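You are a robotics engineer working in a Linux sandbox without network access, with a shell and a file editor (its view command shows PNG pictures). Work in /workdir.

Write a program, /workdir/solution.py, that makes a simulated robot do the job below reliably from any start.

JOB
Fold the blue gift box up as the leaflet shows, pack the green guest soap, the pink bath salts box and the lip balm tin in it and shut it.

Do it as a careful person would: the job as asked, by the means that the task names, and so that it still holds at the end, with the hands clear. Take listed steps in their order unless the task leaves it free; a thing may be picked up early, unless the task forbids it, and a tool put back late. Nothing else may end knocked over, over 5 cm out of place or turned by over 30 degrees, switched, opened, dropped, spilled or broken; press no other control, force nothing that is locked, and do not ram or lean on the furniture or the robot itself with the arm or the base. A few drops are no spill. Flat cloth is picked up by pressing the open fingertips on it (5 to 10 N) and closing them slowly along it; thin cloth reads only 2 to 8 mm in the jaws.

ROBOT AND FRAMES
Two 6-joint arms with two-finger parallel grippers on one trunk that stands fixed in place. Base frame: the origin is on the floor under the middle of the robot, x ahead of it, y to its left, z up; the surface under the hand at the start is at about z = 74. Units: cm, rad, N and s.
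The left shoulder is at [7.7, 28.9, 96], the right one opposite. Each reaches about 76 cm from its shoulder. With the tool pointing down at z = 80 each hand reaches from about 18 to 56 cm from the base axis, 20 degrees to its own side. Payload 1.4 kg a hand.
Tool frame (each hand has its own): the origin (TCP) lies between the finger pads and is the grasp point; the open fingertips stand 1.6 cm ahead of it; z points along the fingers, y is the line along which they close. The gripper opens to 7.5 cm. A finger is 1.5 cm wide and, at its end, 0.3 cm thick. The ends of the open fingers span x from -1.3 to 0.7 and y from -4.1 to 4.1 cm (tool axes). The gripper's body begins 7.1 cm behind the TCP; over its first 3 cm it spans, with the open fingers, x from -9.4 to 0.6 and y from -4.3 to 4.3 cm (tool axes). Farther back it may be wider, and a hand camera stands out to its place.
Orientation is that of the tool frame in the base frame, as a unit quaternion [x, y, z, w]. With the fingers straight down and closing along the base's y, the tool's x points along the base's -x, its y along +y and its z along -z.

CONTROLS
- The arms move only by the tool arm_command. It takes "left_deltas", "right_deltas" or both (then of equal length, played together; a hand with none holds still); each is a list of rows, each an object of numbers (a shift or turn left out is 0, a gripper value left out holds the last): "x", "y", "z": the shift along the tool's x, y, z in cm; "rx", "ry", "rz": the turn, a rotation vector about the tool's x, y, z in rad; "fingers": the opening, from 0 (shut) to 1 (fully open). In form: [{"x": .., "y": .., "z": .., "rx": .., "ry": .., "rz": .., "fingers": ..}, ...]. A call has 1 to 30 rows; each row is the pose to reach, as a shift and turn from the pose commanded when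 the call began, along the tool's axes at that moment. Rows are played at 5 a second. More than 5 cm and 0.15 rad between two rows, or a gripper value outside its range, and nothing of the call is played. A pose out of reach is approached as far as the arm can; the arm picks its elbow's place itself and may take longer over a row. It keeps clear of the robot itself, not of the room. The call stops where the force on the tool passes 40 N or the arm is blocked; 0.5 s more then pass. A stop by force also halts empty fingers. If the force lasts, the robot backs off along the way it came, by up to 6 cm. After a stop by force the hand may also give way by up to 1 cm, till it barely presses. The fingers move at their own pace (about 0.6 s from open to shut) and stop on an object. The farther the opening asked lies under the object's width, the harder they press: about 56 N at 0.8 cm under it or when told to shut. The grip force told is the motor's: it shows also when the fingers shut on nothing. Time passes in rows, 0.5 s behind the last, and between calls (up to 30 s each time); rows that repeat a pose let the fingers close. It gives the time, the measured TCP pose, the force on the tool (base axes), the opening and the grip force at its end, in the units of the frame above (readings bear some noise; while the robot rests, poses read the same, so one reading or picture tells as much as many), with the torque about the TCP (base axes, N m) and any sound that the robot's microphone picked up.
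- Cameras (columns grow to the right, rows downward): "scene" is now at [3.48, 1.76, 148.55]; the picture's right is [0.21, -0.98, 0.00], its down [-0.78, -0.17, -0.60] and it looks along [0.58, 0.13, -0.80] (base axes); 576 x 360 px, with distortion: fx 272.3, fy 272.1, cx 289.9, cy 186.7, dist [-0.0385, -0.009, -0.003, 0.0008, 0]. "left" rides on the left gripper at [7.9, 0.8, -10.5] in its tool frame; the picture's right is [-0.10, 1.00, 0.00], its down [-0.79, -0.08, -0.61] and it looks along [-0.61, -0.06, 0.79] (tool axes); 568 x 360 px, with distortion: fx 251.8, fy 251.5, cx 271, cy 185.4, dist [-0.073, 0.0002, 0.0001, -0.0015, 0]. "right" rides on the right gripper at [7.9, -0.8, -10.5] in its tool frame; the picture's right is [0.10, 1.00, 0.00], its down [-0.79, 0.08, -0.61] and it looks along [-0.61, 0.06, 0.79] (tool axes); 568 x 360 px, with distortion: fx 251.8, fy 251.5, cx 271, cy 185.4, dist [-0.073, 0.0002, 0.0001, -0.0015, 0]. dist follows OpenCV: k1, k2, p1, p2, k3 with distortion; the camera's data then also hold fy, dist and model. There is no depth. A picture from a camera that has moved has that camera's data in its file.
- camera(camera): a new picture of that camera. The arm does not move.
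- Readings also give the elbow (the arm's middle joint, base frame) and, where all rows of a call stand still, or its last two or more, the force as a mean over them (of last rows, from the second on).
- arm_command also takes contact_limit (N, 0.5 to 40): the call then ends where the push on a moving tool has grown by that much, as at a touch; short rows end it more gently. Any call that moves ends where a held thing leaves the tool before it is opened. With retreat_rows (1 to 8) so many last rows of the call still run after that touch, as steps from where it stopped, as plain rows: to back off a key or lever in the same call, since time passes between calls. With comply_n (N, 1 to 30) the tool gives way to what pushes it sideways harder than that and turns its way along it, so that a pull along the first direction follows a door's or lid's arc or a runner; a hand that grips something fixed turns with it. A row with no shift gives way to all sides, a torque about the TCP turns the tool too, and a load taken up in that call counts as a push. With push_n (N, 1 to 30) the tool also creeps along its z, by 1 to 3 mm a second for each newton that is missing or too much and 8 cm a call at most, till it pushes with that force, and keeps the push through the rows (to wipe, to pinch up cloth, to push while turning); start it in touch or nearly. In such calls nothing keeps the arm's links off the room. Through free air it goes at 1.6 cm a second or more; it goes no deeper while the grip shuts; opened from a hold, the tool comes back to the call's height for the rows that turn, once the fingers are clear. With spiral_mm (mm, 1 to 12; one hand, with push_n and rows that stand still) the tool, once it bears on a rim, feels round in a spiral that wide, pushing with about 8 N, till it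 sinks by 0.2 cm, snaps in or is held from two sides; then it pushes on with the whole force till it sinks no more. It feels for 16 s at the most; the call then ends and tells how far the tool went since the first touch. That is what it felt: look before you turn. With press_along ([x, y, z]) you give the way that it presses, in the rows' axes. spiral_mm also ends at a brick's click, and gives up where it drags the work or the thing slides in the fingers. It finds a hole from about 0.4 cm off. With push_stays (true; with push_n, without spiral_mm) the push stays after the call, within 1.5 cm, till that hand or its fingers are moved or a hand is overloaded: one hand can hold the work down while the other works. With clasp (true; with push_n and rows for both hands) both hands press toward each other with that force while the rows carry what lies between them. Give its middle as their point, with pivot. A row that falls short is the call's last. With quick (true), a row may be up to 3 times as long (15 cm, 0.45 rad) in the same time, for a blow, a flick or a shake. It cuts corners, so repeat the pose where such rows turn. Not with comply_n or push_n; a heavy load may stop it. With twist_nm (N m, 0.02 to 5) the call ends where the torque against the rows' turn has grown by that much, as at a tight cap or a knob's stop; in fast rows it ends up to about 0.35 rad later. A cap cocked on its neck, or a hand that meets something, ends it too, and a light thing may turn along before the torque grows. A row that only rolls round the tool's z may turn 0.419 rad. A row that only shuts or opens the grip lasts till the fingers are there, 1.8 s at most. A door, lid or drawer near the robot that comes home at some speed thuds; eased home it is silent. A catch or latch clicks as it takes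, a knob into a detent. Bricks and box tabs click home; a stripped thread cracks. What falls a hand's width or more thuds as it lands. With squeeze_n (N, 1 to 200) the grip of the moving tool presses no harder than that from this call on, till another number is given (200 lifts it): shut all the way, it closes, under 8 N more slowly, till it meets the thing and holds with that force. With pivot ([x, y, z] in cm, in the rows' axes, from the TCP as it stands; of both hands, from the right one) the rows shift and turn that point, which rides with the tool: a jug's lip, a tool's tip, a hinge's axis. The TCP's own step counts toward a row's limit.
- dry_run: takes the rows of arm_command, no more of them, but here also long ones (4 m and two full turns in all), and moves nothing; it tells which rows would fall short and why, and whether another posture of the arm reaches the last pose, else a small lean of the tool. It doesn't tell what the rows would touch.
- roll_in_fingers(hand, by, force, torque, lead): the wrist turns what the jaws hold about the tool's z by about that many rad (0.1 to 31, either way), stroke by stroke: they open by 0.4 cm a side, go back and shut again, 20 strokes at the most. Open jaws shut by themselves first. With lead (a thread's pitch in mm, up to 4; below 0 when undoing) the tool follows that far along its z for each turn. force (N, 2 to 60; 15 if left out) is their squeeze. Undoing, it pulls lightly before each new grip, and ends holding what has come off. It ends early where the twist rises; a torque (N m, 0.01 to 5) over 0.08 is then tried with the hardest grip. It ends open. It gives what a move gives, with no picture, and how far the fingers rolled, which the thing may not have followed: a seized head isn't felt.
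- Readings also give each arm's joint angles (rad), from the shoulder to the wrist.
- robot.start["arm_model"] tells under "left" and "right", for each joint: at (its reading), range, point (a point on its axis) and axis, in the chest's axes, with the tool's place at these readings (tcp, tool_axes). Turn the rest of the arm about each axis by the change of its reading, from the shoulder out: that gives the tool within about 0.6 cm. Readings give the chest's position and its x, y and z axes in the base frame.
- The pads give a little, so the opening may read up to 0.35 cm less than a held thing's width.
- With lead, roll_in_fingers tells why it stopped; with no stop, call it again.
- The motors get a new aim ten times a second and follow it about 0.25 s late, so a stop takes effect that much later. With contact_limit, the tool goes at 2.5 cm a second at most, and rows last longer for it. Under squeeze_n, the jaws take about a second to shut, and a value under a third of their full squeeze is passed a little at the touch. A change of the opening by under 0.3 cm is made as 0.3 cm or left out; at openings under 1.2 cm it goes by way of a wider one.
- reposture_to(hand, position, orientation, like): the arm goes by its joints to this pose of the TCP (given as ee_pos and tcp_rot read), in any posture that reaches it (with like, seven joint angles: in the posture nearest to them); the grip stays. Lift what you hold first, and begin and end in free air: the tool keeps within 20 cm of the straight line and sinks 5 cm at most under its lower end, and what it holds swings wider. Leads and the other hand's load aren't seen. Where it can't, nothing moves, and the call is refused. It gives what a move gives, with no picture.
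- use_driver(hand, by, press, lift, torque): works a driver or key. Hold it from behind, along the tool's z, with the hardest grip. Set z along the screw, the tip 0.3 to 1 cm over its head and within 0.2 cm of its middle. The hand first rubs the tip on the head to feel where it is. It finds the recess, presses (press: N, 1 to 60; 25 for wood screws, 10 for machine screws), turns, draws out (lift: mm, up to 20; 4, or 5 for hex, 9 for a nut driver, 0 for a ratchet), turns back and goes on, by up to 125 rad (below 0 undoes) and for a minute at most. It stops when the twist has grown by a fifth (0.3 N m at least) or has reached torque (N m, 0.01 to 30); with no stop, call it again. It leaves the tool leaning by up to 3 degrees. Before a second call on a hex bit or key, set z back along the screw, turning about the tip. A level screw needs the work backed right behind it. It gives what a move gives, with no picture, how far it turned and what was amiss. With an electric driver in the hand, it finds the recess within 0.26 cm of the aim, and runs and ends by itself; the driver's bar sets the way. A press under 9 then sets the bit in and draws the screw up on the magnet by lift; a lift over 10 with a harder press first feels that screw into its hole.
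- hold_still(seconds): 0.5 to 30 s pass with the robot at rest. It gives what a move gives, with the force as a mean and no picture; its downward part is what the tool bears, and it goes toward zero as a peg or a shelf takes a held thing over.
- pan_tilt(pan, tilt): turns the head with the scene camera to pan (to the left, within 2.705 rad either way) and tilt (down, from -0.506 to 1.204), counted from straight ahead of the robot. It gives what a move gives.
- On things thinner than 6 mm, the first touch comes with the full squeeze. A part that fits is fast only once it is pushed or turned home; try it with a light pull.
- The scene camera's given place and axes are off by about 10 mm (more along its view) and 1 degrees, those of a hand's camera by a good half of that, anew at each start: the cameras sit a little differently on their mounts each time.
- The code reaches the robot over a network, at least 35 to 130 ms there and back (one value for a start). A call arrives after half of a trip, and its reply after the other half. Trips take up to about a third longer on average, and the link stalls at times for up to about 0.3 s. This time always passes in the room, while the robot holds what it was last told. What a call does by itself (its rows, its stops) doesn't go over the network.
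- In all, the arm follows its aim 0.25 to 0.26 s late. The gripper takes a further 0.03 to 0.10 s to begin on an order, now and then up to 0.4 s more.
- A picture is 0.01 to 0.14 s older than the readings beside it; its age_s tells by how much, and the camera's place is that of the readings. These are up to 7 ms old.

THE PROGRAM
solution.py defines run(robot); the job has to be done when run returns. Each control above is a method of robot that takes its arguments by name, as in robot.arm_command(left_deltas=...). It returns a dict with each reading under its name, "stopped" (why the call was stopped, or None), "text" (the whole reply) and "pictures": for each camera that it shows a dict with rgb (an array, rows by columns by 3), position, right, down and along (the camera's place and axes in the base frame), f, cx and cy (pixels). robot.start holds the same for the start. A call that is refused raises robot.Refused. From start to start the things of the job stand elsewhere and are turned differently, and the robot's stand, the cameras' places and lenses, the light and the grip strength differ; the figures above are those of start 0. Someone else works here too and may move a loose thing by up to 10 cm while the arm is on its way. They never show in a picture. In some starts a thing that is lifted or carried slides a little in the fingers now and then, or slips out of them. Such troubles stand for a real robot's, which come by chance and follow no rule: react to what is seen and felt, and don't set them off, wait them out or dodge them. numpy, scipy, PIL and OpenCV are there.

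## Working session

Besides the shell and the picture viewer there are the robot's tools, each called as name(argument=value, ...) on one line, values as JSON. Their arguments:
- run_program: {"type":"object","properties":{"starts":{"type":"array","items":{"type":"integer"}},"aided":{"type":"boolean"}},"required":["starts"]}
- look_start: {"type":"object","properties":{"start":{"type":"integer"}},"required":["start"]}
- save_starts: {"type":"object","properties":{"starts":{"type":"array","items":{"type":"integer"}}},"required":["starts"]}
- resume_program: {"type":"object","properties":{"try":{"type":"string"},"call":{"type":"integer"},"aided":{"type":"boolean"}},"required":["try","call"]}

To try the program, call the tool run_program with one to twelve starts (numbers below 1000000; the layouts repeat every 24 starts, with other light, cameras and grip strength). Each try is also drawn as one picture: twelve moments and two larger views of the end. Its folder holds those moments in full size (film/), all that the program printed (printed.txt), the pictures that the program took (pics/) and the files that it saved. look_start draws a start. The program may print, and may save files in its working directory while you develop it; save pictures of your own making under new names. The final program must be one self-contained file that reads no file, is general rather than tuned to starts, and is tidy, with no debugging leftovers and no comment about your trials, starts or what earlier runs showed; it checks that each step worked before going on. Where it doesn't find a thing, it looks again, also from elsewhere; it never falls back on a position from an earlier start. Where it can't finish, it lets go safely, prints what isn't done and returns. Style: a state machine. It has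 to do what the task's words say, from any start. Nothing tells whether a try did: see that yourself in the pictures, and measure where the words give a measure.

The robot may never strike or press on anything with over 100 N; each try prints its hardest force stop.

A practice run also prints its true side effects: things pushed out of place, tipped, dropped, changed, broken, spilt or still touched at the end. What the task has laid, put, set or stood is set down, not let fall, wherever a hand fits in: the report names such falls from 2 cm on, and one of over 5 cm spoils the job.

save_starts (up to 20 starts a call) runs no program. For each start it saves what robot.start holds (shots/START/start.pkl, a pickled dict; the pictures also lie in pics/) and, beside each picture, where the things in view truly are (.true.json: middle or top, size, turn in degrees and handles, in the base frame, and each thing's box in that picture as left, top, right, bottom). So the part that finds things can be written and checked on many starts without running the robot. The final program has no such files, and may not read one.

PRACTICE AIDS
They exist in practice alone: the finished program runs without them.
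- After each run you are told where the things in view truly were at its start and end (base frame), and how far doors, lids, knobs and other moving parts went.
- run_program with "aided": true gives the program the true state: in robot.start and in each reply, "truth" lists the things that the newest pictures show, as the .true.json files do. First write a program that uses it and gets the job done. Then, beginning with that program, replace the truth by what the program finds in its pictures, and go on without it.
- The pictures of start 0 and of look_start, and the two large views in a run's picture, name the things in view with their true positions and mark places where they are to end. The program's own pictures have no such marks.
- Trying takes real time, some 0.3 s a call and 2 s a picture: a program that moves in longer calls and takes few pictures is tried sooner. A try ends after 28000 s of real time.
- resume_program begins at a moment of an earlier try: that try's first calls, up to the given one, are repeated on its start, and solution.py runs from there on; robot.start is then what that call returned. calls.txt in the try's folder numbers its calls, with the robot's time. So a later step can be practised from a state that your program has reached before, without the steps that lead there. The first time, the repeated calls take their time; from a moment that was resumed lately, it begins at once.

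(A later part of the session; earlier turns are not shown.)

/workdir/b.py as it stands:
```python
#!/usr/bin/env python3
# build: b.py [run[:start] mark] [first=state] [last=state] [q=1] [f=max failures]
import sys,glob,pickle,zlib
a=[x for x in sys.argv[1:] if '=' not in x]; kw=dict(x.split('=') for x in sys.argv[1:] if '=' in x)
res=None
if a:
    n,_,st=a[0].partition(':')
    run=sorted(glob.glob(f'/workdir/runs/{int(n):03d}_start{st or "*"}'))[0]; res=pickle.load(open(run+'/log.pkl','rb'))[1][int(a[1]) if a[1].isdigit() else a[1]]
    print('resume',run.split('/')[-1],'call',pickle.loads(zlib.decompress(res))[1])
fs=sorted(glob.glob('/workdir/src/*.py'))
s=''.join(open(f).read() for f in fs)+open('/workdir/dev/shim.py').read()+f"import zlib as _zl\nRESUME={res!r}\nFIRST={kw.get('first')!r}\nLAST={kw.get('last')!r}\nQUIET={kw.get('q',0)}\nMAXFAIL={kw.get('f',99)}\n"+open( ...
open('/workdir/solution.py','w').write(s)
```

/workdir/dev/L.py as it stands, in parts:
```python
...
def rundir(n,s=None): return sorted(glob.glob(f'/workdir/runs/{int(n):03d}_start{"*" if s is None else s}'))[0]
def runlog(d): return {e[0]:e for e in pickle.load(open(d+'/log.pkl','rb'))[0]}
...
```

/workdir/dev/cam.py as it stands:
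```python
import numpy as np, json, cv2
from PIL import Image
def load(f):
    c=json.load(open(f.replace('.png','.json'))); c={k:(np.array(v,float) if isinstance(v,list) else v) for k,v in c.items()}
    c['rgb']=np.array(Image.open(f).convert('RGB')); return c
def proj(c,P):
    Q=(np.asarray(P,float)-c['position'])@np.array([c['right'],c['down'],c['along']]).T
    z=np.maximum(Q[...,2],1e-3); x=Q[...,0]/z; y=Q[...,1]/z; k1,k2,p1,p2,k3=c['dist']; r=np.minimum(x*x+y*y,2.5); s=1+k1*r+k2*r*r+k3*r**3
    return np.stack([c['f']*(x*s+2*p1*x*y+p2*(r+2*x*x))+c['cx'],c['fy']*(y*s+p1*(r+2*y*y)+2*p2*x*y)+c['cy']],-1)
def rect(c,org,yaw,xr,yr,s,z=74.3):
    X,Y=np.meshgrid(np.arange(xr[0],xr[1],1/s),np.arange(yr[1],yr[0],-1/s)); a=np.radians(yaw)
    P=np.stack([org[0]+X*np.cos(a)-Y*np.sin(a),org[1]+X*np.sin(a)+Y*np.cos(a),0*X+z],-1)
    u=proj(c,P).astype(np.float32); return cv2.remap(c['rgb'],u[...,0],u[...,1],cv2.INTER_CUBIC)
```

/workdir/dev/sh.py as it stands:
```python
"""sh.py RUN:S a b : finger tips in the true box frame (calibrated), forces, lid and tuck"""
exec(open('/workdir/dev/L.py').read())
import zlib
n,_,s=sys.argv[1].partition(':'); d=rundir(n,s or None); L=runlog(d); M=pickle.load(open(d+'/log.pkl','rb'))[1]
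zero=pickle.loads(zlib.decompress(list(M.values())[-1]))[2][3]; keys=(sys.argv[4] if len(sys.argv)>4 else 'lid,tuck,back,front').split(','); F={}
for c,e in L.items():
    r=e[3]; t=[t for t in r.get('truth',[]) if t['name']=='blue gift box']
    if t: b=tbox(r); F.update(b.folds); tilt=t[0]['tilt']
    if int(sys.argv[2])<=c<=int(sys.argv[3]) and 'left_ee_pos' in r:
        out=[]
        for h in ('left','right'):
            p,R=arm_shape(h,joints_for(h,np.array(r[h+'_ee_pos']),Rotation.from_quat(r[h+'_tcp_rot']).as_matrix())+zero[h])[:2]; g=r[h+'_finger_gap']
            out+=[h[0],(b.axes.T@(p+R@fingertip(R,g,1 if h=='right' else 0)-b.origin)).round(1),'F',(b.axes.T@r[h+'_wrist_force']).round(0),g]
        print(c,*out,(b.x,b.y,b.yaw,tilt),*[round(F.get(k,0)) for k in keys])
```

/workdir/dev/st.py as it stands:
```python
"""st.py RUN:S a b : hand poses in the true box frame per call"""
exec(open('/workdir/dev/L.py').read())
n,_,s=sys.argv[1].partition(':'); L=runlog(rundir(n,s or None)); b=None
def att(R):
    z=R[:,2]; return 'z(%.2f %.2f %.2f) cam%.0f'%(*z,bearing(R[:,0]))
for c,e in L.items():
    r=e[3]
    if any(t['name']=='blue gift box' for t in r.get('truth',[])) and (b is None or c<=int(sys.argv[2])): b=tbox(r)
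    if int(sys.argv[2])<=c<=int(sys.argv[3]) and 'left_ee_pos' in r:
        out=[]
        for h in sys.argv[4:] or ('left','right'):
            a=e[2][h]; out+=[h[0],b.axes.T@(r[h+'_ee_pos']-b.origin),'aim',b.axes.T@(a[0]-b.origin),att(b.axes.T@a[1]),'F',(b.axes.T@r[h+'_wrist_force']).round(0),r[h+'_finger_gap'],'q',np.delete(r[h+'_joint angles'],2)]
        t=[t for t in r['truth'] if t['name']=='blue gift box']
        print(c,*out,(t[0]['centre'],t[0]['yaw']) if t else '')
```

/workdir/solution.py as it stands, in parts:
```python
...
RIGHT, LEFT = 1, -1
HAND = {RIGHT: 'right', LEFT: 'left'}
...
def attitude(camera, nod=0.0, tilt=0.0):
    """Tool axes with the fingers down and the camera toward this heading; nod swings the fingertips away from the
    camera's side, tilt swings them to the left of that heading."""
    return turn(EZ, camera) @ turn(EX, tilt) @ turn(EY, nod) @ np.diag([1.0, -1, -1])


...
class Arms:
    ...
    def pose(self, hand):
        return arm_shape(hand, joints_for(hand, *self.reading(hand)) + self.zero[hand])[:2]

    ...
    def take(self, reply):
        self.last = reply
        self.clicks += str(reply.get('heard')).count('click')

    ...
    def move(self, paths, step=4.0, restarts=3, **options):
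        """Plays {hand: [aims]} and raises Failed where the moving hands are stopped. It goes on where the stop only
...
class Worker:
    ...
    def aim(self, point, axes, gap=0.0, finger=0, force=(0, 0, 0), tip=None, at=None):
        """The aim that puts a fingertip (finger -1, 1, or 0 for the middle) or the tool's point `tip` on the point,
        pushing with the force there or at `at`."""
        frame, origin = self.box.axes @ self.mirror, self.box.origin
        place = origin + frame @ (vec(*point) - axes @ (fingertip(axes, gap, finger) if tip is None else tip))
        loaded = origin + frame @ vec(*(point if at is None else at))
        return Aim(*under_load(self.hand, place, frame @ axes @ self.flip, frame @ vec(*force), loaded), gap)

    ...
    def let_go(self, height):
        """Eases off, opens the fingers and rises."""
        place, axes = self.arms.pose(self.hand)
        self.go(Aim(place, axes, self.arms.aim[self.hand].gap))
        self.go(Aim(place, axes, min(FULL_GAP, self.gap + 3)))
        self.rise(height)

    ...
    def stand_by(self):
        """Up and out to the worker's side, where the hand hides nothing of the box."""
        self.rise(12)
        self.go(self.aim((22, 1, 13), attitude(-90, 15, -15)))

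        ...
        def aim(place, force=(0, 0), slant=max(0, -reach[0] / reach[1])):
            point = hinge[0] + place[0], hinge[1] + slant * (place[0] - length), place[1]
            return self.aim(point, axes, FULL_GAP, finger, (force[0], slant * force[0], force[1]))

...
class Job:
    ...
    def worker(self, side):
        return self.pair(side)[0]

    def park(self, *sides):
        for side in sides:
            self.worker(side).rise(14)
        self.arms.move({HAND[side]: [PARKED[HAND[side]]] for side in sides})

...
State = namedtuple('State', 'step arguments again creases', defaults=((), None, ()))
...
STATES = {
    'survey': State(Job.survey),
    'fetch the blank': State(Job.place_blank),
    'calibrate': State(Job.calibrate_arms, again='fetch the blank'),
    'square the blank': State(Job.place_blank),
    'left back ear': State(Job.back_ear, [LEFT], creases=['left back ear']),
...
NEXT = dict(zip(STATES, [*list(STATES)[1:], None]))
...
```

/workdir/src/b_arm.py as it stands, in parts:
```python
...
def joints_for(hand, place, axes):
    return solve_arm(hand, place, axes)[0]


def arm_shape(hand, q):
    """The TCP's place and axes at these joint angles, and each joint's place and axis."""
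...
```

```bash
cd /workdir; sed -i "s/b=tbox(r); F.update(b.folds)/b=tbox(r); F.update({k.replace('right ','R').replace('left ','L').replace('front ear','fe').replace('back ear','be').replace('outer wall','out').replace('wall top','top').replace('inner wall','in'):v for k,v in b.folds.items()})/" dev/sh.py; python3 dev/sh.py 78:60 318 330 Lout,Ltop,Lin,Lbe,Lfe,back,front | cut -c1-200; python3 dev/st.py 78:60 322 328 left | cut -c1-220; grep -n "STOP" runs/078_start*/notes.txt | cut -c1-300; grep -n -B3 -A12 "## clamp the side call" runs/078_start52/notes.txt | cut -c1-220
```

```text
319 l [-16.   -1.1  10.4] F [-1. -0.  1.] 5.02 r [9.5 1.5 1.6] F [-2.  1. 17.] 0.86 (39.2, 13.7, -84.0, 0) 0 93 3 86 82 87 88
320 l [-16.2  -1.8   2.4] F [0. 0. 1.] 5.02 r [9.5 1.5 1.6] F [-2.  2. 17.] 0.86 (39.2, 13.7, -84.0, 0) 0 93 3 86 82 87 88
321 l [-16.3  -1.8   2.3] F [-1. -1.  0.] 0.21 r [9.5 1.5 1.6] F [-2.  1. 18.] 0.86 (39.2, 13.7, -84.0, 0) 0 95 3 86 82 87 88
322 l [-13.7  -1.7   6.1] F [-4. -0.  1.] 0.21 r [9.5 1.4 1.5] F [-3.  1. 17.] 0.86 (39.3, 13.6, -84.0, 0) 41 81 -2 86 83 87 88
323 l [-15.3  -1.7   4.6] F [-2. -1. -0.] 0.21 r [9.4 1.4 1.6] F [-2.  2. 17.] 0.86 (39.3, 13.6, -84.0, 0) 22 86 0 86 83 87 88
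324 l [-14.2  -0.6  10.5] F [ 0. -0. -1.] 5.02 r [9.5 1.4 1.5] F [-2.  1. 16.] 0.86 (39.3, 13.6, -84.0, 0) 22 86 1 86 83 87 88
325 l [-18.   -1.2  10. ] F [ 2. -3.  0.] 0.0 r [9.5 1.4 1.5] F [-1. -0. 17.] 0.86 (39.3, 13.6, -84.0, 0) 16 86 1 86 83 87 88
326 l [-18.3  -1.7   2.4] F [ 2. -0.  1.] 0.0 r [9.5 1.5 1.5] F [-2.  1. 16.] 0.86 (39.2, 13.6, -84.0, 0) 16 86 1 86 83 87 88
327 l [-17.3  -2.    0.3] F [ 0.  0. -0.] 0.0 r [9.1 1.8 2.3] F [-1. -1. -0.] 0.86 (39.7, 14.0, -84.0, 1) 16 86 1 86 83 87 88
328 l [-17.5  -1.7   0.3] F [ 0. -0. -0.] 0.0 r [9.1 1.9 2.1] F [-0.  0.  0.] 0.86 (39.4, 13.7, -84.0, 0) 16 86 1 86 83 87 88
329 l [-17.5  -1.7   0.3] F [ 1. -0.  0.] 0.0 r [9.1 1.9 2.1] F [0. 1. 0.] 0.86 (39.4, 13.7, -84.0, 0) 16 86 1 86 83 87 88
330 l [-20.3  -3.4   4.2] F [-0.  0. -2.] 0.0 r [9.1 1.9 2.1] F [-0.  1.  0.] 0.86 (39.4, 13.7, -84.0, 0) 16 86 1 86 83 87 88
322 l [-12.29  -1.56   7.68] aim [-10.2   -0.16   7.84] z(-0.33 0.39 -0.86) cam-97 F [-4. -0.  1.] 0.21 q [0.4  0.4  2.11 0.53 2.15 0.34] ([39.3, 13.6, 74.1], -84.0)
323 l [-14.33  -1.51   6.31] aim [-13.6   -0.19   6.86] z(-0.21 0.39 -0.90) cam-94 F [-2. -1. -0.] 0.21 q [0.25 0.31 2.25 0.33 1.95 0.21] ([39.3, 13.6, 74.1], -84.0)
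324 l [-13.25  -0.52  12.24] aim [-13.61  -0.24  12.9 ] z(-0.21 0.39 -0.90) cam-94 F [ 0. -0. -1.] 5.02 q [0.25 0.18 2.13 0.55 1.91 0.21] ([39.3, 13.6, 74.1], -84.0)
325 l [-18.57  -0.93  11.34] aim [-18.92  -0.8   11.99] z(0.52 0.39 -0.76) cam-76 F [ 2. -3.  0.] 0.0 q [-0.37  0.23  2.2   0.48  0.95 -0.12] ([39.3, 13.6, 74.1], -84.0)
326 l [-18.89  -1.5    3.7 ] aim [-18.92  -0.8    4.52] z(0.52 0.39 -0.76) cam-76 F [ 2. -0.  1.] 0.0 q [-0.39  0.44  2.31  0.17  0.95 -0.13] ([39.2, 13.6, 74.1], -84.0)
327 l [-18.23  -1.35   1.66] aim [-16.62  -0.75   1.82] z(0.52 0.39 -0.76) cam-76 F [ 0.  0. -0.] 0.0 q [-0.37  0.51  2.34  0.04  0.95 -0.09] ([39.7, 14.0, 74.3], -84.0)
328 l [-18.21  -1.36   1.64] aim [-18.57  -1.66   1.75] z(0.51 0.35 -0.79) cam-77 F [ 0. -0. -0.] 0.0 q [-0.37  0.51  2.34  0.04  0.95 -0.09] ([39.4, 13.7, 74.2], -84.0)
runs/078_start49/notes.txt:112:281   STOP stopped in row 11 (right hand): the arm was blocked; the commanded pose is now the measured one
runs/078_start50/notes.txt:20:49   STOP stopped in row 12 (right hand): the arm was blocked (hand on something outside); the commanded pose is now the measured one
runs/078_start50/notes.txt:21:50   STOP stopped in row 10 (right hand): the arm was blocked (hand on something outside); the commanded pose is now the measured one
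runs/078_start50/notes.txt:35:89   STOP stopped in row 12 (right hand): the arm was blocked (hand on something outside); the commanded pose is now the measured one
runs/078_start52/notes.txt:105:250   STOP stopped in row 1 (left hand): the force on the tool passed its limit at 40 N (the readings are from after the stop); the commanded pose is now the measured one
runs/078_start55/notes.txt:112:275   STOP stopped in row 11 (right hand): the arm was blocked; the commanded pose is now the measured one
runs/078_start60/notes.txt:124:297   STOP stopped in row 4 (right hand): the held thing left the tool; the commanded pose is now the measured one
runs/078_start60/notes.txt:138:327   STOP stopped in row 7 (left hand): the force on the tool passed its limit at 40 N (the readings are from after the stop); the commanded pose is now the measured one
runs/078_start68/notes.txt:102:265   STOP stopped in row 3 (right hand): the held thing left the tool; the commanded pose is now the measured one
101-243   !! heard click, click
102-244 light 0.94 2 Rin=100 Rtop=80 
103-248 seen 139 0.0 err(0.9 0.0 0.5)  
104:## clamp the side call 248
105-250   STOP stopped in row 1 (left hand): the force on the tool passed its limit at 40 N (the readings are from after the stop); the commanded pose is now the measured one
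106-250 FAILED clamp the side: stopped in row 1 (left hand): the force on the tool passed its limit at 40 N (the readings are from after the stop); the commanded pose is now the measured one
107-263 seen 215 0.01 err(1.0 -0.0 1.2) Lfe=71 Ltop=92 (36.8, 13.3, -91.0, 0)
108-263 recovered err(1.0 -0.0 1.2)   
109-## clamp the side2 call 263
110-264 seen 211 0.01 err(1.0 -0.0 1.2)  
111-267 clamped 0.87  
112-269 seen 147 0.0 err(0.8 -0.2 0.0)  
113-## left outer wall call 269
114-272 hook pinched 0.22  
115-273 outer up Lin=-1 Rin=96 Rtop=84 Ltop=79 Lfe=81 Lout=40 
116-280 swept 88.1 4.51 Ltop=83 Lout=90 Lfe=90 Lin=2 
```

```bash
cd /workdir; cat dev/fr.py; cat > dev/bias.py <<'E'
"""bias.py RUN:S hand : joint misses (measured - aim, mrad) and z miss at each free-air call"""
exec(open('/workdir/dev/L.py').read())
import zlib
n,_,s=sys.argv[1].partition(':'); d=rundir(n,s or None); L=runlog(d); M=pickle.load(open(d+'/log.pkl','rb'))[1]
st=[pickle.loads(zlib.decompress(m)) for m in M.values()]
zero=st[-1][2][3]; c0=[x[1] for x in st if x[0]=='square the blank'][0]; h=sys.argv[2]; prev=None
for c,e in L.items():
    r=e[3]
    if c<=c0 or e[1]!='arm_command': continue
    a=e[2][h]; qa=joints_for(h,a[0],a[1])
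    if prev is not None and np.abs(qa-prev).max()<1e-3: continue
    dq=qa-(prev if prev is not None else qa); prev=qa
    qm=joints_for(h,np.array(r[h+'_ee_pos']),Rotation.from_quat(r[h+'_tcp_rot']).as_matrix())+zero[h]
    p=arm_shape(h,qm)[0]
    if np.linalg.norm(r[h+'_wrist_force'])<float(sys.argv[3]) and a[0][2]>78 and (r[h+'_finger_gap']<.05 or r[h+'_finger_gap']>2):
        print(c,'q',qa.round(1),'dq',dq.round(1),'miss',(1000*(qm-qa)).round().astype(int),(p-a[0]).round(1))
E
python3 dev/bias.py 78:60 left 4 | head -70
```

```text
exec(open('/workdir/dev/L.py').read())
import zlib
def samples(d,h):
    L=runlog(d); M=pickle.load(open(d+'/log.pkl','rb'))[1]
    c0=pickle.loads(zlib.decompress(M['calibrate']))[1]; c1=pickle.loads(zlib.decompress(M['square the blank']))[1]; out=[]
    for c in range(c0+1,c1):
        e=L[c]; r=e[3]; a,b=Aim(*L[c-1][2][h]),Aim(*e[2][h])
        if e[1]!='arm_command' or np.linalg.norm(a.place-b.place)<1: continue
        Q=np.array([joints_for(h,*between(a,b,p)[:2]) for p in np.linspace(0,1,30)]); lead=np.zeros(6); run=np.zeros(6)
        for dq in np.diff(Q,axis=0): lead=np.clip(lead+1.5*dq,-JOINT_DRAG,JOINT_DRAG); run=np.clip(run+dq,-.04,.04)
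        q=joints_for(h,np.array(r[h+'_ee_pos']),Rotation.from_quat(r[h+'_tcp_rot']).as_matrix())
        out.append((1000*(q-Q[-1]-lead),run/.04,np.linalg.norm(b.place[:2]-SHOULDER[h][:2])))
    return out
if __name__=='__main__':
  for d in sorted(glob.glob('/workdir/runs/078_*')):
    for h in ('left','right'):
        S=samples(d,h); E=np.array([s[0] for s in S]); U=np.array([s[1] for s in S]); o=[]
        for j in range(6):
            k=abs(U[:,j])>.9; A=np.c_[-U[k,j],np.ones(k.sum())]; x=np.linalg.lstsq(A,E[k,j],rcond=None)[0]
            o.append('%3.0f%+3.0f±%.0f'%(*x,np.std(E[k,j]-A@x)))
        print(d[-2:],h[0],len(S),' | '.join(o))
46 q [-0.4 -0.1  1.9  1.3  1.6 -0.4] dq [0. 0. 0. 0. 0. 0.] miss [1 0 0 1 3 1] [-0.  0.  0.]
51 q [-0.2  0.5  1.7  0.6  1.3 -0.1] dq [ 0.3  0.6 -0.2 -0.7 -0.3  0.3] miss [ 0 -5  0  4  2  8] [-0.1  0.   0.2]
57 q [-0.1  0.6  1.8  0.4  1.3 -0.1] dq [-0.1  0.  -0.  -0.   0.1 -0.1] miss [ 4 -8 13 -3 -1  3] [-0.3 -0.2  0. ]
58 q [-0.3  0.6  1.7  0.5  1.1 -0.2] dq [-0.2  0.1 -0.1  0.1 -0.1 -0.1] miss [  1 -15  16  -5   1   8] [-0.2 -0.1  0.2]
59 q [-0.3  0.7  1.7  0.5  1.1 -0.2] dq [ 0.   0.   0.  -0.1  0.   0. ] miss [  4 -15  18  -6   4   8] [-0.3 -0.2  0.2]
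63 q [-0.2  0.6  1.8  0.4  1.2 -0.1] dq [-0.1 -0.  -0.1  0.1 -0.  -0.1] miss [  1 -13  14  -6   3   7] [-0.2 -0.1  0.2]
64 q [-0.2  0.5  1.8  0.6  1.2 -0.1] dq [ 0.  -0.1 -0.1  0.2  0.   0. ] miss [ 1 -2 -5  8  1  7] [ 0.  -0.   0.2]
65 q [-0.4  0.4  1.7  0.9  1.2 -0.4] dq [-0.3 -0.1 -0.   0.3  0.  -0.4] miss [ -4 -12   8   1   0   0] [-0.2  0.   0.2]
73 q [0.  0.4 1.9 0.4 1.6 0. ] dq [ 0.5  0.   0.2 -0.5  0.3  0.4] miss [ 4 -1  4  2 -2  9] [-0.2 -0.2 -0.1]
81 q [0.  0.4 1.9 0.5 1.6 0. ] dq [ 0.  -0.2 -0.1  0.3  0.   0. ] miss [ 2 -8  0 10  4  7] [-0.2 -0.   0.3]
82 q [-0.4  0.4  1.7  0.9  1.2 -0.4] dq [-0.5  0.  -0.2  0.4 -0.4 -0.4] miss [-2 -4  8 -5 -6 -1] [-0.1 -0.1 -0. ]
89 q [ 0.3 -0.5  2.6  0.8  1.3 -1.3] dq [ 0.8 -0.9  0.9 -0.1  0.1 -0.8] miss [  5 -16   1   6   1   7] [-0.1 -0.1  0.2]
90 q [ 0.3 -0.2  2.9  0.2  1.3 -1.3] dq [ 0.   0.3  0.3 -0.6  0.   0. ] miss [  8 -14   5   8   1   8] [-0.2 -0.1  0.1]
94 q [ 0.3 -0.   2.7  0.2  1.3 -1.3] dq [ 0.1 -0.3  0.2  0.1 -0.   0.1] miss [  6 -16   4   3   4  12] [-0.1 -0.1  0.2]
95 q [ 0.3 -0.2  2.5  0.5  1.3 -1.3] dq [ 0.  -0.2 -0.1  0.3  0.   0. ] miss [ 10 -14   2   3   5  16] [-0.1 -0.1  0.2]
96 q [-0.4  0.4  1.7  0.9  1.2 -0.4] dq [-0.7  0.6 -0.8  0.3 -0.1  0.9] miss [-3 -4  3  3  0  6] [-0.1  0.   0.1]
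98 q [-0.1 -0.   2.4  0.5  1.8  0.9] dq [ 0.3 -0.4  0.7 -0.4  0.5  1.3] miss [ -3 -11   5   5  -5   2] [-0.2 -0.   0.1]
99 q [-0.1  0.2  2.5  0.2  1.8  0.9] dq [-0.   0.2  0.1 -0.3  0.  -0. ] miss [ 1 -8  5 10 -1  2] [-0.3 -0.1  0.1]
105 q [0.  0.2 2.2 0.5 1.6 0.1] dq [ 0.  -0.2 -0.1  0.2  0.   0. ] miss [ -4 -10   0   6   2   5] [-0.   0.1  0.3]
106 q [0.  0.2 2.1 0.6 1.6 0.1] dq [-0.  -0.  -0.   0.1  0.   0. ] miss [-1 -8 -2  7  2  4] [-0.   0.1  0.2]
107 q [-0.4  0.4  1.7  0.9  1.2 -0.4] dq [-0.5  0.3 -0.4  0.3 -0.4 -0.5] miss [ -1 -10   8  -2  -3   5] [-0.1 -0.1  0.2]
109 q [-0.4  0.5  1.7  0.9  1.3 -0.4] dq [ 0.  0.  0. -0.  0.  0.] miss [ 3 -5  8  1 -2  6] [-0.2 -0.2 -0. ]
115 q [-0.4  0.5  1.9  0.7  1.3 -0.4] dq [-0.1  0.1 -0.1 -0.   0.1 -0.1] miss [  3 -12  16  -8   2  10] [-0.2 -0.2  0.1]
116 q [-0.5  0.7  1.7  0.8  1.2 -0.5] dq [-0.1  0.1 -0.2  0.2 -0.1 -0.2] miss [ -3 -12  21  -4  -1  -1] [-0.5 -0.2  0. ]
117 q [-0.5  0.7  1.7  0.8  1.2 -0.5] dq [ 0.   0.   0.  -0.1  0.   0. ] miss [ -3 -11  24  -8  -1   0] [-0.5 -0.2 -0.1]
121 q [-0.4  0.6  1.9  0.7  1.2 -0.4] dq [-0.1 -0.  -0.1  0.2 -0.  -0.1] miss [-4 -7  9 -4  2  1] [-0.2  0.1  0. ]
122 q [-0.4  0.4  1.8  0.9  1.2 -0.4] dq [-0.  -0.1 -0.1  0.2  0.   0. ] miss [ -3 -16  15  -4  -2   3] [-0.2 -0.   0.2]
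123 q [-0.4  0.4  1.7  0.9  1.2 -0.4] dq [-0.1 -0.  -0.1  0.   0.  -0.1] miss [ -7 -14  12   1  -5  -8] [-0.3  0.1  0.2]
127 q [-0.   0.5  1.8  0.9  1.1 -0. ] dq [ 0.4  0.1  0.  -0.  -0.1  0.4] miss [  1 -10  10  -4  -2   5] [-0.2 -0.1  0.1]
178 q [-0.   0.5  1.8  0.8  1.2 -0. ] dq [ 0.  -0.3 -0.2  0.4 -0.2  0. ] miss [  3  -6  -4   4 -14   6] [ 0.1 -0.3  0.4]
179 q [-0.4  0.4  1.7  0.9  1.2 -0.5] dq [-0.4 -0.  -0.1  0.1  0.1 -0.4] miss [-2 -1  0  2 -3  5] [-0.   0.   0.1]
185 q [0.1 0.5 1.8 0.7 1.2 0.2] dq [-0.  -0.2 -0.1  0.3  0.   0. ] miss [-2 -6  2  0  3  7] [0.  0.1 0.2]
186 q [-0.3  0.3  1.9  0.8  1.3 -0.2] dq [-0.4 -0.2  0.1  0.1  0.1 -0.4] miss [ 1 -7  2  9  1  0] [-0.2 -0.1  0.2]
193 q [0.2 1.  0.9 1.3 1.6 0.1] dq [ 0.4  0.7 -0.9  0.5  0.3  0.3] miss [  2 -17  21  -6  -3   5] [-0.2 -0.1  0.2]
194 q [0.2 1.  1.  1.2 1.6 0.1] dq [ 0.   0.   0.1 -0.1  0.   0. ] miss [ 1 -9 22 -9 -1  4] [-0.3 -0.  -0.1]
201 q [0.2 0.9 1.1 1.2 1.6 0.1] dq [-0.   0.4 -0.9  1.  -0.1 -0. ] miss [  0 -12  15  -4  -3   8] [-0.2 -0.1  0.2]
202 q [0.2 1.  1.1 1.1 1.6 0.1] dq [ 0.   0.   0.1 -0.1  0.   0. ] miss [ 2 -9 11 -3 -3  5] [-0.1 -0.1  0.1]
208 q [0.2 0.8 1.3 1.1 1.6 0.1] dq [-0.   0.2 -0.4  0.5 -0.  -0. ] miss [  2 -10  12  -3  -3   7] [-0.2 -0.1  0.1]
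209 q [0.2 0.9 1.3 1.  1.6 0.1] dq [ 0.   0.1  0.1 -0.1  0.   0. ] miss [  0 -10  13  -2  -3   3] [-0.2 -0.   0.1]
258 q [ 0.3  0.1  2.8 -0.6  1.8  0.2] dq [ 0.  -0.3  0.1  0.2  0.   0. ] miss [  6 -13  -1  14   8   9] [-0.1 -0.1  0.2]
259 q [ 0.3 -0.4  2.5  0.2  1.8  0.2] dq [ 0.  -0.5 -0.3  0.8  0.   0. ] miss [  0 -16  -3  14  -1   6] [-0.1  0.   0.4]
261 q [ 0.3 -0.4  2.5  0.2  1.8  0.2] dq [ 0. -0. -0.  0.  0.  0.] miss [  2 -14  -5  12   1   1] [-0.1 -0.   0.4]
262 q [-0.4 -0.1  1.9  1.3  1.6 -0.4] dq [-0.8  0.3 -0.5  1.1 -0.3 -0.6] miss [-4  2 -3  8 -5  0] [-0.1 -0.   0.1]
270 q [0.2 0.6 1.4 1.  1.6 0.2] dq [ 0.6  0.7 -0.5 -0.3  0.   0.6] miss [ 0 -6  7  1 -8  3] [-0.2 -0.1  0.1]
271 q [0.2 0.7 1.5 0.9 1.6 0.2] dq [ 0.   0.   0.1 -0.1  0.   0. ] miss [  0 -10  13  -5  -4   1] [-0.2 -0.   0.1]
272 q [0.2 0.7 1.6 0.8 1.6 0.2] dq [ 0.   0.1  0.1 -0.1  0.   0. ] miss [ 0 -7  8 -2 -4  1] [-0.1 -0.1  0.1]
310 q [ 0.3 -0.1  2.5 -0.   1.8  0.2] dq [-0.  -0.5 -0.2  0.7 -0.   0. ] miss [  3  38 -28  45  -7  -6] [-0.3 -0.1 -0.8]
311 q [ 0.3 -0.1  2.4  0.   1.8  0.2] dq [ 0.   0.  -0.   0.1 -0.  -0. ] miss [  2  36 -20  37 -13 -16] [-0.4 -0.1 -0.9]
312 q [-0.3  0.2  1.9  0.7  1.3 -0.2] dq [-0.6  0.3 -0.5  0.7 -0.5 -0.3] miss [ 16  39 -29  38  36  -9] [-0.3  0.  -0.7]
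319 q [0.1 0.1 2.2 0.5 1.7 0.2] dq [ 0.4 -0.2  0.3 -0.3  0.5  0.3] miss [  7  37 -19  31  10 -13] [-0.4  0.  -0.6]
320 q [0.1 0.3 2.4 0.1 1.7 0.2] dq [ 0.   0.2  0.1 -0.4  0.   0. ] miss [10 25 -6 39 14 -8] [-1.1  0.1 -0.7]
324 q [0.2 0.1 2.2 0.5 1.9 0.3] dq [ 0.  -0.1 -0.1  0.3  0.   0. ] miss [  6  40 -15  29   8 -15] [-0.5  0.1 -0.8]
325 q [-0.4  0.2  2.2  0.4  0.9 -0.1] dq [-0.6  0.1  0.1 -0.1 -1.  -0.3] miss [ 15  30 -30  54  36 -19] [-0.4 -0.  -0.6]
326 q [-0.4  0.4  2.3  0.1  0.9 -0.1] dq [ 0.   0.2  0.1 -0.3  0.   0. ] miss [  1  19 -15  61  38 -34] [-1.   0.2 -0.7]
330 q [-0.5  0.4  2.3  0.3  0.9 -0.2] dq [-0.1 -0.2 -0.   0.2 -0.  -0.1] miss [ 0  1 -4  5 13  2] [-0.   0.2 -0.1]
331 q [-0.5  0.   2.   0.9  0.9 -0.2] dq [-0.  -0.3 -0.3  0.6  0.   0. ] miss [ 5 -2 -2 -4 16 12] [ 0.1  0.1 -0. ]
336 q [-0.5  0.   2.   0.9  1.  -0.2] dq [ 0. -0. -0.  0.  0.  0.] miss [10  0 -2 -5 14  9] [ 0.1 -0.  -0.1]
338 q [-0.4 -0.1  1.9  1.3  1.6 -0.4] dq [ 0.1 -0.1 -0.1  0.4  0.6 -0.3] miss [11  6 -3  4 13 11] [ 0.  -0.1 -0. ]
347 q [0.1 0.1 2.2 0.5 1.8 0.2] dq [ 0.5  0.2  0.3 -0.8  0.2  0.6] miss [-2 19 -5 -4  5 -3] [ 0.1  0.1 -0.4]
348 q [0.1 0.3 2.3 0.1 1.8 0.2] dq [ 0.   0.2  0.1 -0.3  0.   0. ] miss [-2 15  4 -6  7 -3] [-0.3  0.2 -0.5]
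352 q [0.2 0.1 2.1 0.5 1.9 0.3] dq [ 0.  -0.1 -0.1  0.3  0.   0. ] miss [ -3  15 -14   7  10 -10] [ 0.2  0.3 -0. ]
353 q [-0.4  0.2  2.2  0.4  0.9 -0. ] dq [-0.6  0.   0.1 -0.1 -1.  -0.3] miss [ 6  9 -6 -1 16  5] [ 0.1  0.1 -0.2]
354 q [-0.4  0.4  2.4  0.1  0.9 -0. ] dq [ 0.   0.2  0.1 -0.4  0.   0. ] miss [ 3  3 -2  4 15  0] [-0.1  0.1 -0.2]
358 q [-0.3  0.4  2.4 -0.   1.   0.1] dq [-0.2  0.1 -0.   0.  -0.  -0.2] miss [ -2  14 -10   5  11  -6] [ 0.1  0.3 -0.3]
359 q [-0.5  0.4  2.3  0.2  0.7 -0. ] dq [-0.2  0.  -0.1  0.3 -0.3 -0.2] miss [ 5  0 -4 -1 21  6] [ 0.1  0.1 -0.2]
360 q [-0.3  0.5  2.4 -0.1  0.7  0.2] dq [ 0.1  0.1  0.1 -0.3  0.   0.2] miss [-12   2  -7  22   0  -6] [-0.1  0.3 -0. ]
362 q [0.1 0.3 2.4 0.  1.3 0.4] dq [ 0.1 -0.  -0.1  0.1  0.3  0. ] miss [-13   3  -8   8  40 -16] [ 0.4  1.1 -0.2]
370 q [0.3 0.2 2.2 0.5 1.7 0.4] dq [-0.  -0.2 -0.1  0.4  0.  -0. ] miss [ -4  17 -11   6   4   2] [ 0.1  0.2 -0.2]
371 q [-0.3  0.2  2.   0.7  1.3 -0.1] dq [-0.6  0.1 -0.2  0.2 -0.4 -0.5] miss [-1  3  4 -1 13  2] [-0.2  0.2 -0.2]
378 q [-0.3  0.2  2.   0.7  1.3 -0.1] dq [ 0. -0. -0.  0.  0.  0.] miss [ 2  5  7 -7 15  3] [-0.1  0.1 -0.4]Exception ignored on flushing sys.stdout:
BrokenPipeError: [Errno 32] Broken pipe
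```

```bash
cd /workdir; sed -n 118,132p runs/078_start60/notes.txt | cut -c1-250; python3 - <<'E'
exec(open('/workdir/dev/L.py').read())
L=runlog(rundir(78,60))
import zlib
M=pickle.load(open(rundir(78,60)+'/log.pkl','rb'))[1]; zero=pickle.loads(zlib.decompress(list(M.values())[-1]))[2][3]
for c in range(294,312):
    e=L[c]; r=e[3]
    o=[]
    for h in ('left','right'):
        a=e[2][h]; qa=joints_for(h,a[0],a[1]); qm=joints_for(h,np.array(r[h+'_ee_pos']),Rotation.from_quat(r[h+'_tcp_rot']).as_matrix())+zero[h]
        o+=[h[0],(1000*qm).round().astype(int),(1000*(qm-qa)).round().astype(int),np.round(r[h+'_wrist_force'])]
    print(c,e[1][:4],*o[:4],r.get('stopped'))
E
sed -n 1,12p runs/078_start60/calls.txt | cut -c1-200;  sed -n 295,312p runs/078_start60/calls.txt | cut -c1-250
```

```text
290 swept 88.14 5.64 Rtop=78 Rout=90 Rin=1 Rfe=90 
291 creased Rout=51 Rfe=83 
## lock the right side2 call 291
294 wall [ 9.78 -0.08  5.75] Rtop=86 Rout=91 Rbe=96 Rfe=94 
295 press 23 [ 9.9  -0.07  4.99] 5.51 Rbe=94 Rfe=92 
296 press 12 [10.66  0.09  4.19] 4.91 Rtop=92 Rin=17 Rout=87 Rbe=90 Rfe=89 Rwing=6 (38.3, 13.4, -90.0, 0)
297   STOP stopped in row 4 (right hand): the held thing left the tool; the commanded pose is now the measured one
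299 press 0 [10.05  0.51  2.97] 3.95 Lbe=83 Rin=38 Rtop=99 Rout=90 Rfe=92 (39.2, 13.3, -82.0, 0)
300 press 0 [10.04  0.2   1.43] 2.99 Rin=58 
301 pinch 0.88 [ 9.97 -0.2   1.56] 0 Lbe=86 Rfe=90 Rin=109 Rtop=71 (39.0, 13.6, -85.0, 0)
303   !! heard click, click
303 light 1.01 2 Rin=100 Rtop=80 
307 seen 183 0.0 err(0.3 0.3 1.1) Rwing=15 
## clamp the side call 307
313 seen 264 0.01 err(0.2 0.1 0.4)  
294 arm_ l [ 276  358 2665 -694 1786  175] [   2  -85  -38 -267  -15   54] [-3. -2. 19.] None
295 arm_ l [ 276  358 2665 -694 1786  175] [   2  -85  -38 -267  -15   54] [-4.  0. 20.] None
296 arm_ l [ 276  359 2665 -696 1797  179] [   2  -83  -38 -269   -4   58] [-2.  1. 19.] None
297 arm_ l [ 267  352 2664 -740 1816  203] [  -7  -90  -38 -312   15   82] [-0.  0.  0.] stopped in row 4 (right hand): the held thing left the tool; the commanded pose is now the measured one
298 arm_ l [ 268  348 2668 -678 1793  187] [  -5  -72  -35 -228   -7   59] [-4.  2. 21.] None
299 arm_ l [ 269  348 2667 -676 1796  187] [  -3  -71  -36 -227   -4   59] [-4.  1. 19.] None
300 arm_ l [ 267  349 2666 -676 1796  188] [  -5  -71  -37 -226   -4   60] [-4.  2. 20.] None
301 arm_ l [ 267  352 2667 -687 1798  184] [  -5  -67  -37 -237   -2   56] [-2.  0. 17.] None
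302 arm_ l [ 268  352 2666 -687 1798  184] [  -5  -67  -37 -237   -2   56] [-3.  1. 18.] None
303 hold l [ 268  353 2666 -687 1798  184] [  -5  -67  -37 -237   -2   56] [-2.  2. 18.] None
304 arm_ l [ 268  353 2666 -687 1798  184] [  -5  -67  -37 -237   -2   56] [-3.  1. 18.] None
305 arm_ l [ 268  353 2666 -687 1798  184] [  -5  -67  -37 -237   -2   56] [-2.  3. 18.] None
306 arm_ l [ 268  353 2666 -687 1798  184] [  -5  -67  -37 -237   -2   56] [-2.  1. 17.] None
1 1.0 s arm_command
2 1.9 s arm_command
3 4.3 s arm_command
4 5.4 s pan_tilt
5 5.5 s camera
6 10.0 s arm_command
7 12.0 s arm_command
8 15.4 s arm_command
9 16.8 s arm_command
10 18.1 s arm_command
11 21.7 s arm_command
12 21.8 s camera
295 634.6 s arm_command
296 636.0 s arm_command
297 637.8 s arm_command
298 640.4 s arm_command
299 642.3 s arm_command
300 643.8 s arm_command
301 645.0 s arm_command
302 645.8 s arm_command
303 648.4 s hold_still
304 649.1 s arm_command
305 650.4 s arm_command
306 652.0 s arm_command
307 652.0 s camera
308 653.6 s arm_command
309 654.7 s arm_command
310 656.3 s arm_command
311 657.2 s arm_command
312 659.2 s arm_commandTraceback (most recent call last):
  File "<stdin>", line 9, in <module>
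KeyError: 'left_ee_pos'
```

```bash
cd /workdir; grep -rn "reposture" old dev/*.py 2>/dev/null | head -5; cat dev/ed.py; ./b.py 78:60 "clamp the side" first=test; cat >> solution.py <<'E'
def _miss(job,tag):
    A=job.arms
    for h in ('left','right'):
        a=A.aim[h]; p,R=A.pose(h)
        print(tag,h,(1000*(joints_for(h,p,R)-joints_for(h,*a[:2]))).round().astype(int),(p-a.place).round(2),A.last['time_s'])
def _test(job):
    A=job.arms
    job.worker(LEFT).let_go(15); job.worker(LEFT).stand_by()
    def tour(tag):
        _miss(job,tag+' standby')
        for pt,att in (((18,-1,5),attitude(-90,22,-35)),((14,8,14),attitude(-90,20,10)),((22,1,13),attitude(-90,15,-15))):
            A.move({HAND[s]:[job.worker(s).aim(pt,att)] for s in HAND}); _miss(job,tag)
    tour('before')
    for h in ('left','right'):
        p,R=A.sent[h]
        r=job.robot.reposture_to(hand=h,position=[float(x) for x in p],orientation=[float(x) for x in Rotation.from_matrix(R).as_quat()],like=A.last[h+'_joint angles'])
        A.take(r); print(r['text'][:300].replace('\n',' | '))
    tour('after')
    job.park(LEFT,RIGHT); _miss(job,'parked')
    raise _End
STATES['test']=State(_test); NEXT['test']=None
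E
```

```text
def sub(f,a,b,n=1):
    f=f if '/' in f else __import__('glob').glob(f'/workdir/src/{f}_*.py')[0]
    s=open(f).read(); assert a in s,(f,a); open(f,'w').write(s.replace(a,b,n))
def meth(f,name,new):
    """replace a method or function"""
    import re
    f=__import__('glob').glob(f'/workdir/src/{f}_*.py')[0]; s=open(f).read()
    m=re.search(r'^( *)def '+name+r'\(.*?(?=^\1(def |@|# ---|[A-Z])|^(class|def|# ---)|\Z)',s,re.S|re.M); assert m,name
    tail=m.group()[len(m.group().rstrip('\n')):]
    open(f,'w').write(s[:m.start()]+(new.strip('\n')+tail if new else '')+s[m.end():])
resume 078_start60 call 307
```

resume_program(try="runs/078_start60", call=307, aided=true)

```text
start 60: the program ran to its end; ended at 676 s after 16 calls; force stops 0; side effects: none; picture: runs/082_start60/film.png
truly, at the start (base frame, cm): blue gift box middle [40.3, 20.7, 74.2], turned -130.0 degrees; green guest soap middle [33.3, -19.7, 75.4], turned 122.0 degrees; blue gift box inside top [40.6, 20.5, 74.3], turned -130.0 degrees; pink bath salts box middle [40.0, -15.6, 75.4], turned 122.0 degrees; lip balm tin middle [46.6, -11.5, 75.3], turned 122.0 degrees; blue gift box right outer wall middle [31.9, 10.8, 74.2], turned to -0.0 degrees (shut 90.0, open 0.0); blue gift box front wall middle [33.4, 26.5, 74.2], turned to -0.0 degrees (shut 90.0, open 0.0); blue gift box right front ear middle [25.7, 17.2, 74.2], turned to -0.0 degrees (shut 90.0, open 0.0); blue gift box right wall top middle [29.7, 8.1, 74.2], turned to 0.0 degrees (shut 90.0, open 0.0); blue gift box back wall middle [47.2, 14.9, 74.2], turned to -0.0 degrees (shut 90.0, open 0.0); blue gift box right back ear middle [39.3, 5.7, 74.2], turned to -0.0 degrees (shut 90.0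, open 0.0); blue gift box right inner wall middle [27.5, 5.5, 74.2], turned to 0.0 degrees (shut 90.0, open 0.0); blue gift box left outer wall middle [48.7, 30.7, 74.2], turned to -0.0 degrees (shut 90.0, open 0.0); blue gift box left front ear middle [41.3, 35.7, 74.2], turned to -0.0 degrees (shut 90.0, open 0.0); wooden gift tray middle [39.9, -15.6, 74.5], turned 122.0 degrees; blue gift box left back ear middle [54.9, 24.3, 74.2], turned to -0.0 degrees (shut 90.0, open 0.0)
truly, at the end (base frame, cm): blue gift box middle [42.5, 13.0, 74.1], turned -83.0 degrees; green guest soap middle [33.3, -19.7, 75.4], turned 122.0 degrees; blue gift box inside top [42.9, 13.1, 74.3], turned -83.0 degrees; pink bath salts box middle [40.0, -15.6, 75.4], turned 122.0 degrees; lip balm tin middle [46.6, -11.5, 75.3], turned 122.0 degrees; blue gift box left inner wall middle [40.6, 28.7, 77.9], turned to 3.0 degrees (shut 90.0, open 0.0); blue gift box left lid wing middle [47.7, 24.8, 86.2], turned to 0.2 degrees (shut 90.0, open 0.0); blue gift box left front ear middle [38.0, 22.4, 77.3], turned to 81.9 degrees (shut 90.0, open 0.0); blue gift box left wall top middle [40.6, 29.0, 74.5], turned to 93.3 degrees (shut 90.0, open 0.0); blue gift box left outer wall middle [41.0, 26.0, 74.2], turned to 0.2 degrees (shut 90.0, open 0.0); blue gift box left back ear middle [44.8, 23.0, 77.3], turned to 86.4 degrees (shut 90.0, open 0.0); wooden gift tray middle [39.9, -15.6, 74.5], turned 122.0 degrees; blue gift box tuck flap middle [49.4, 13.9, 94.7], turned to -0.0 degrees (shut 90.0, open 0.0); blue gift box front wall middle [36.6, 12.3, 77.3], turned to 87.7 degrees (shut 90.0, open 0.0); blue gift box lid middle [49.0, 13.8, 86.2], turned to 0.4 degrees (shut 90.0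, open 0.0); blue gift box back wall middle [48.6, 13.8, 77.3], turned to 87.0 degrees (shut 90.0, open 0.0)
truly, parts that move: blue gift box right outer wall turns from 90 (shut) to 0 (open) degrees: -0 at the start, -0.1 to 90.6 on the way, 89.6 at the end; blue gift box front wall turns from 90 (shut) to 0 (open) degrees: -0 at the start, -0 to 146.8 on the way, 87.7 at the end; blue gift box right front ear turns from 90 (shut) to 0 (open) degrees: -0 at the start, -27.9 to 139.5 on the way, 89.5 at the end; blue gift box right wall top turns from 90 (shut) to 0 (open) degrees: 0 at the start, -0.1 to 149 on the way, 80.4 at the end; blue gift box back wall turns from 90 (shut) to 0 (open) degrees: -0 at the start, -0.5 to 92.3 on the way, 87 at the end; blue gift box right back ear turns from 90 (shut) to 0 (open) degrees: -0 at the start, -0.1 to 151 on the way, 89.5 at the end; blue gift box right inner wall turns from 90 (shut) to 0 (open) degrees: 0 at the start, -2.3 to 109 on the way, 98.9 at the end; blue gift box left outer wall turns from 90 (shut) to 0 (open) degrees: -0 at the start, -0.1 to 2.6 on the way, 0.2 at the end
before standby left [ 17  41 -33  43  35  -9] [-0.31 -0.04 -0.63] 658.8
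before standby right [ -9  27 -14   9 -21 -14] [ 0.05 -0.07 -0.6 ] 658.8
before left [  6  20 -21  62  36 -28] [-0.84  0.08 -0.61] 660.4
before right [ -3  25 -11  15 -20  -4] [-0.39  0.   -0.69] 660.4
before left [  7  47 -17  39  41 -11] [-0.69  0.53 -1.23] 662.7
before right [-15  12  19  21   1 -16] [-1.22 -2.09 -1.52] 662.7
before left [ 16  35 -21  34  34  -6] [-0.42 -0.06 -0.71] 664.3
before right [ -2  29 -17  11 -14  -9] [-0.04  0.09 -0.71] 664.3
time_s: 665.0 | left_ee_pos: [38.09, 35.86, 88.54] | left_tcp_rot: [-0.039, 0.983, -0.117, 0.135] | left_wrist_force: [-1.0, 0.2, 0.2] | left_ft_torque: [0.0, 0.01, -0.01] | left_finger_gap: 0.0 | left_gripper_force: 45.8 | left_joint angles: [-0.305, 0.239, 0.0, 1.943, 0.752, 1.276, -0.194] | left_elbow: [13.9, 32
time_s: 665.8 | left_ee_pos: [38.09, 35.91, 88.56] | left_tcp_rot: [-0.041, 0.983, -0.118, 0.136] | left_wrist_force: [0.3, 0.3, -0.7] | left_ft_torque: [0.02, 0.07, -0.02] | left_finger_gap: 0.0 | left_gripper_force: 46.4 | left_joint angles: [-0.309, 0.239, 0.0, 1.944, 0.752, 1.272, -0.194] | left_elbow: [13.9, 3
after standby left [ 1  0  2  8  4 -4] [-0.27 -0.04 -0.09] 665.8
after standby right [-5  1 -2  3 -9 -7] [ 0.02 -0.08  0.03] 665.8
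after left [-5 -2 -1  7  1 -8] [-0.1   0.16  0.03] 667.4
after right [-4  4 -2  6  0 -1] [ 0.02 -0.19 -0.17] 667.4
after left [-1  2  0  5 -5 -2] [-0.12 -0.02 -0.08] 669.7
after right [ -2 -20  52 -24  -1  -6] [-1.11 -1.03 -0.76] 669.7
after left [-3 -6  7 -1 -3  1] [-0.15 -0.01  0.04] 671.3
after right [ 1 -4  2 -5  1  6] [0.07 0.08 0.13] 671.3
parked left [-9 -7  4 -4  0 -7] [-0.1   0.2   0.03] 675.7
parked right [0 2 1 2 0 4] [-0.07  0.03 -0.04] 675.7
```

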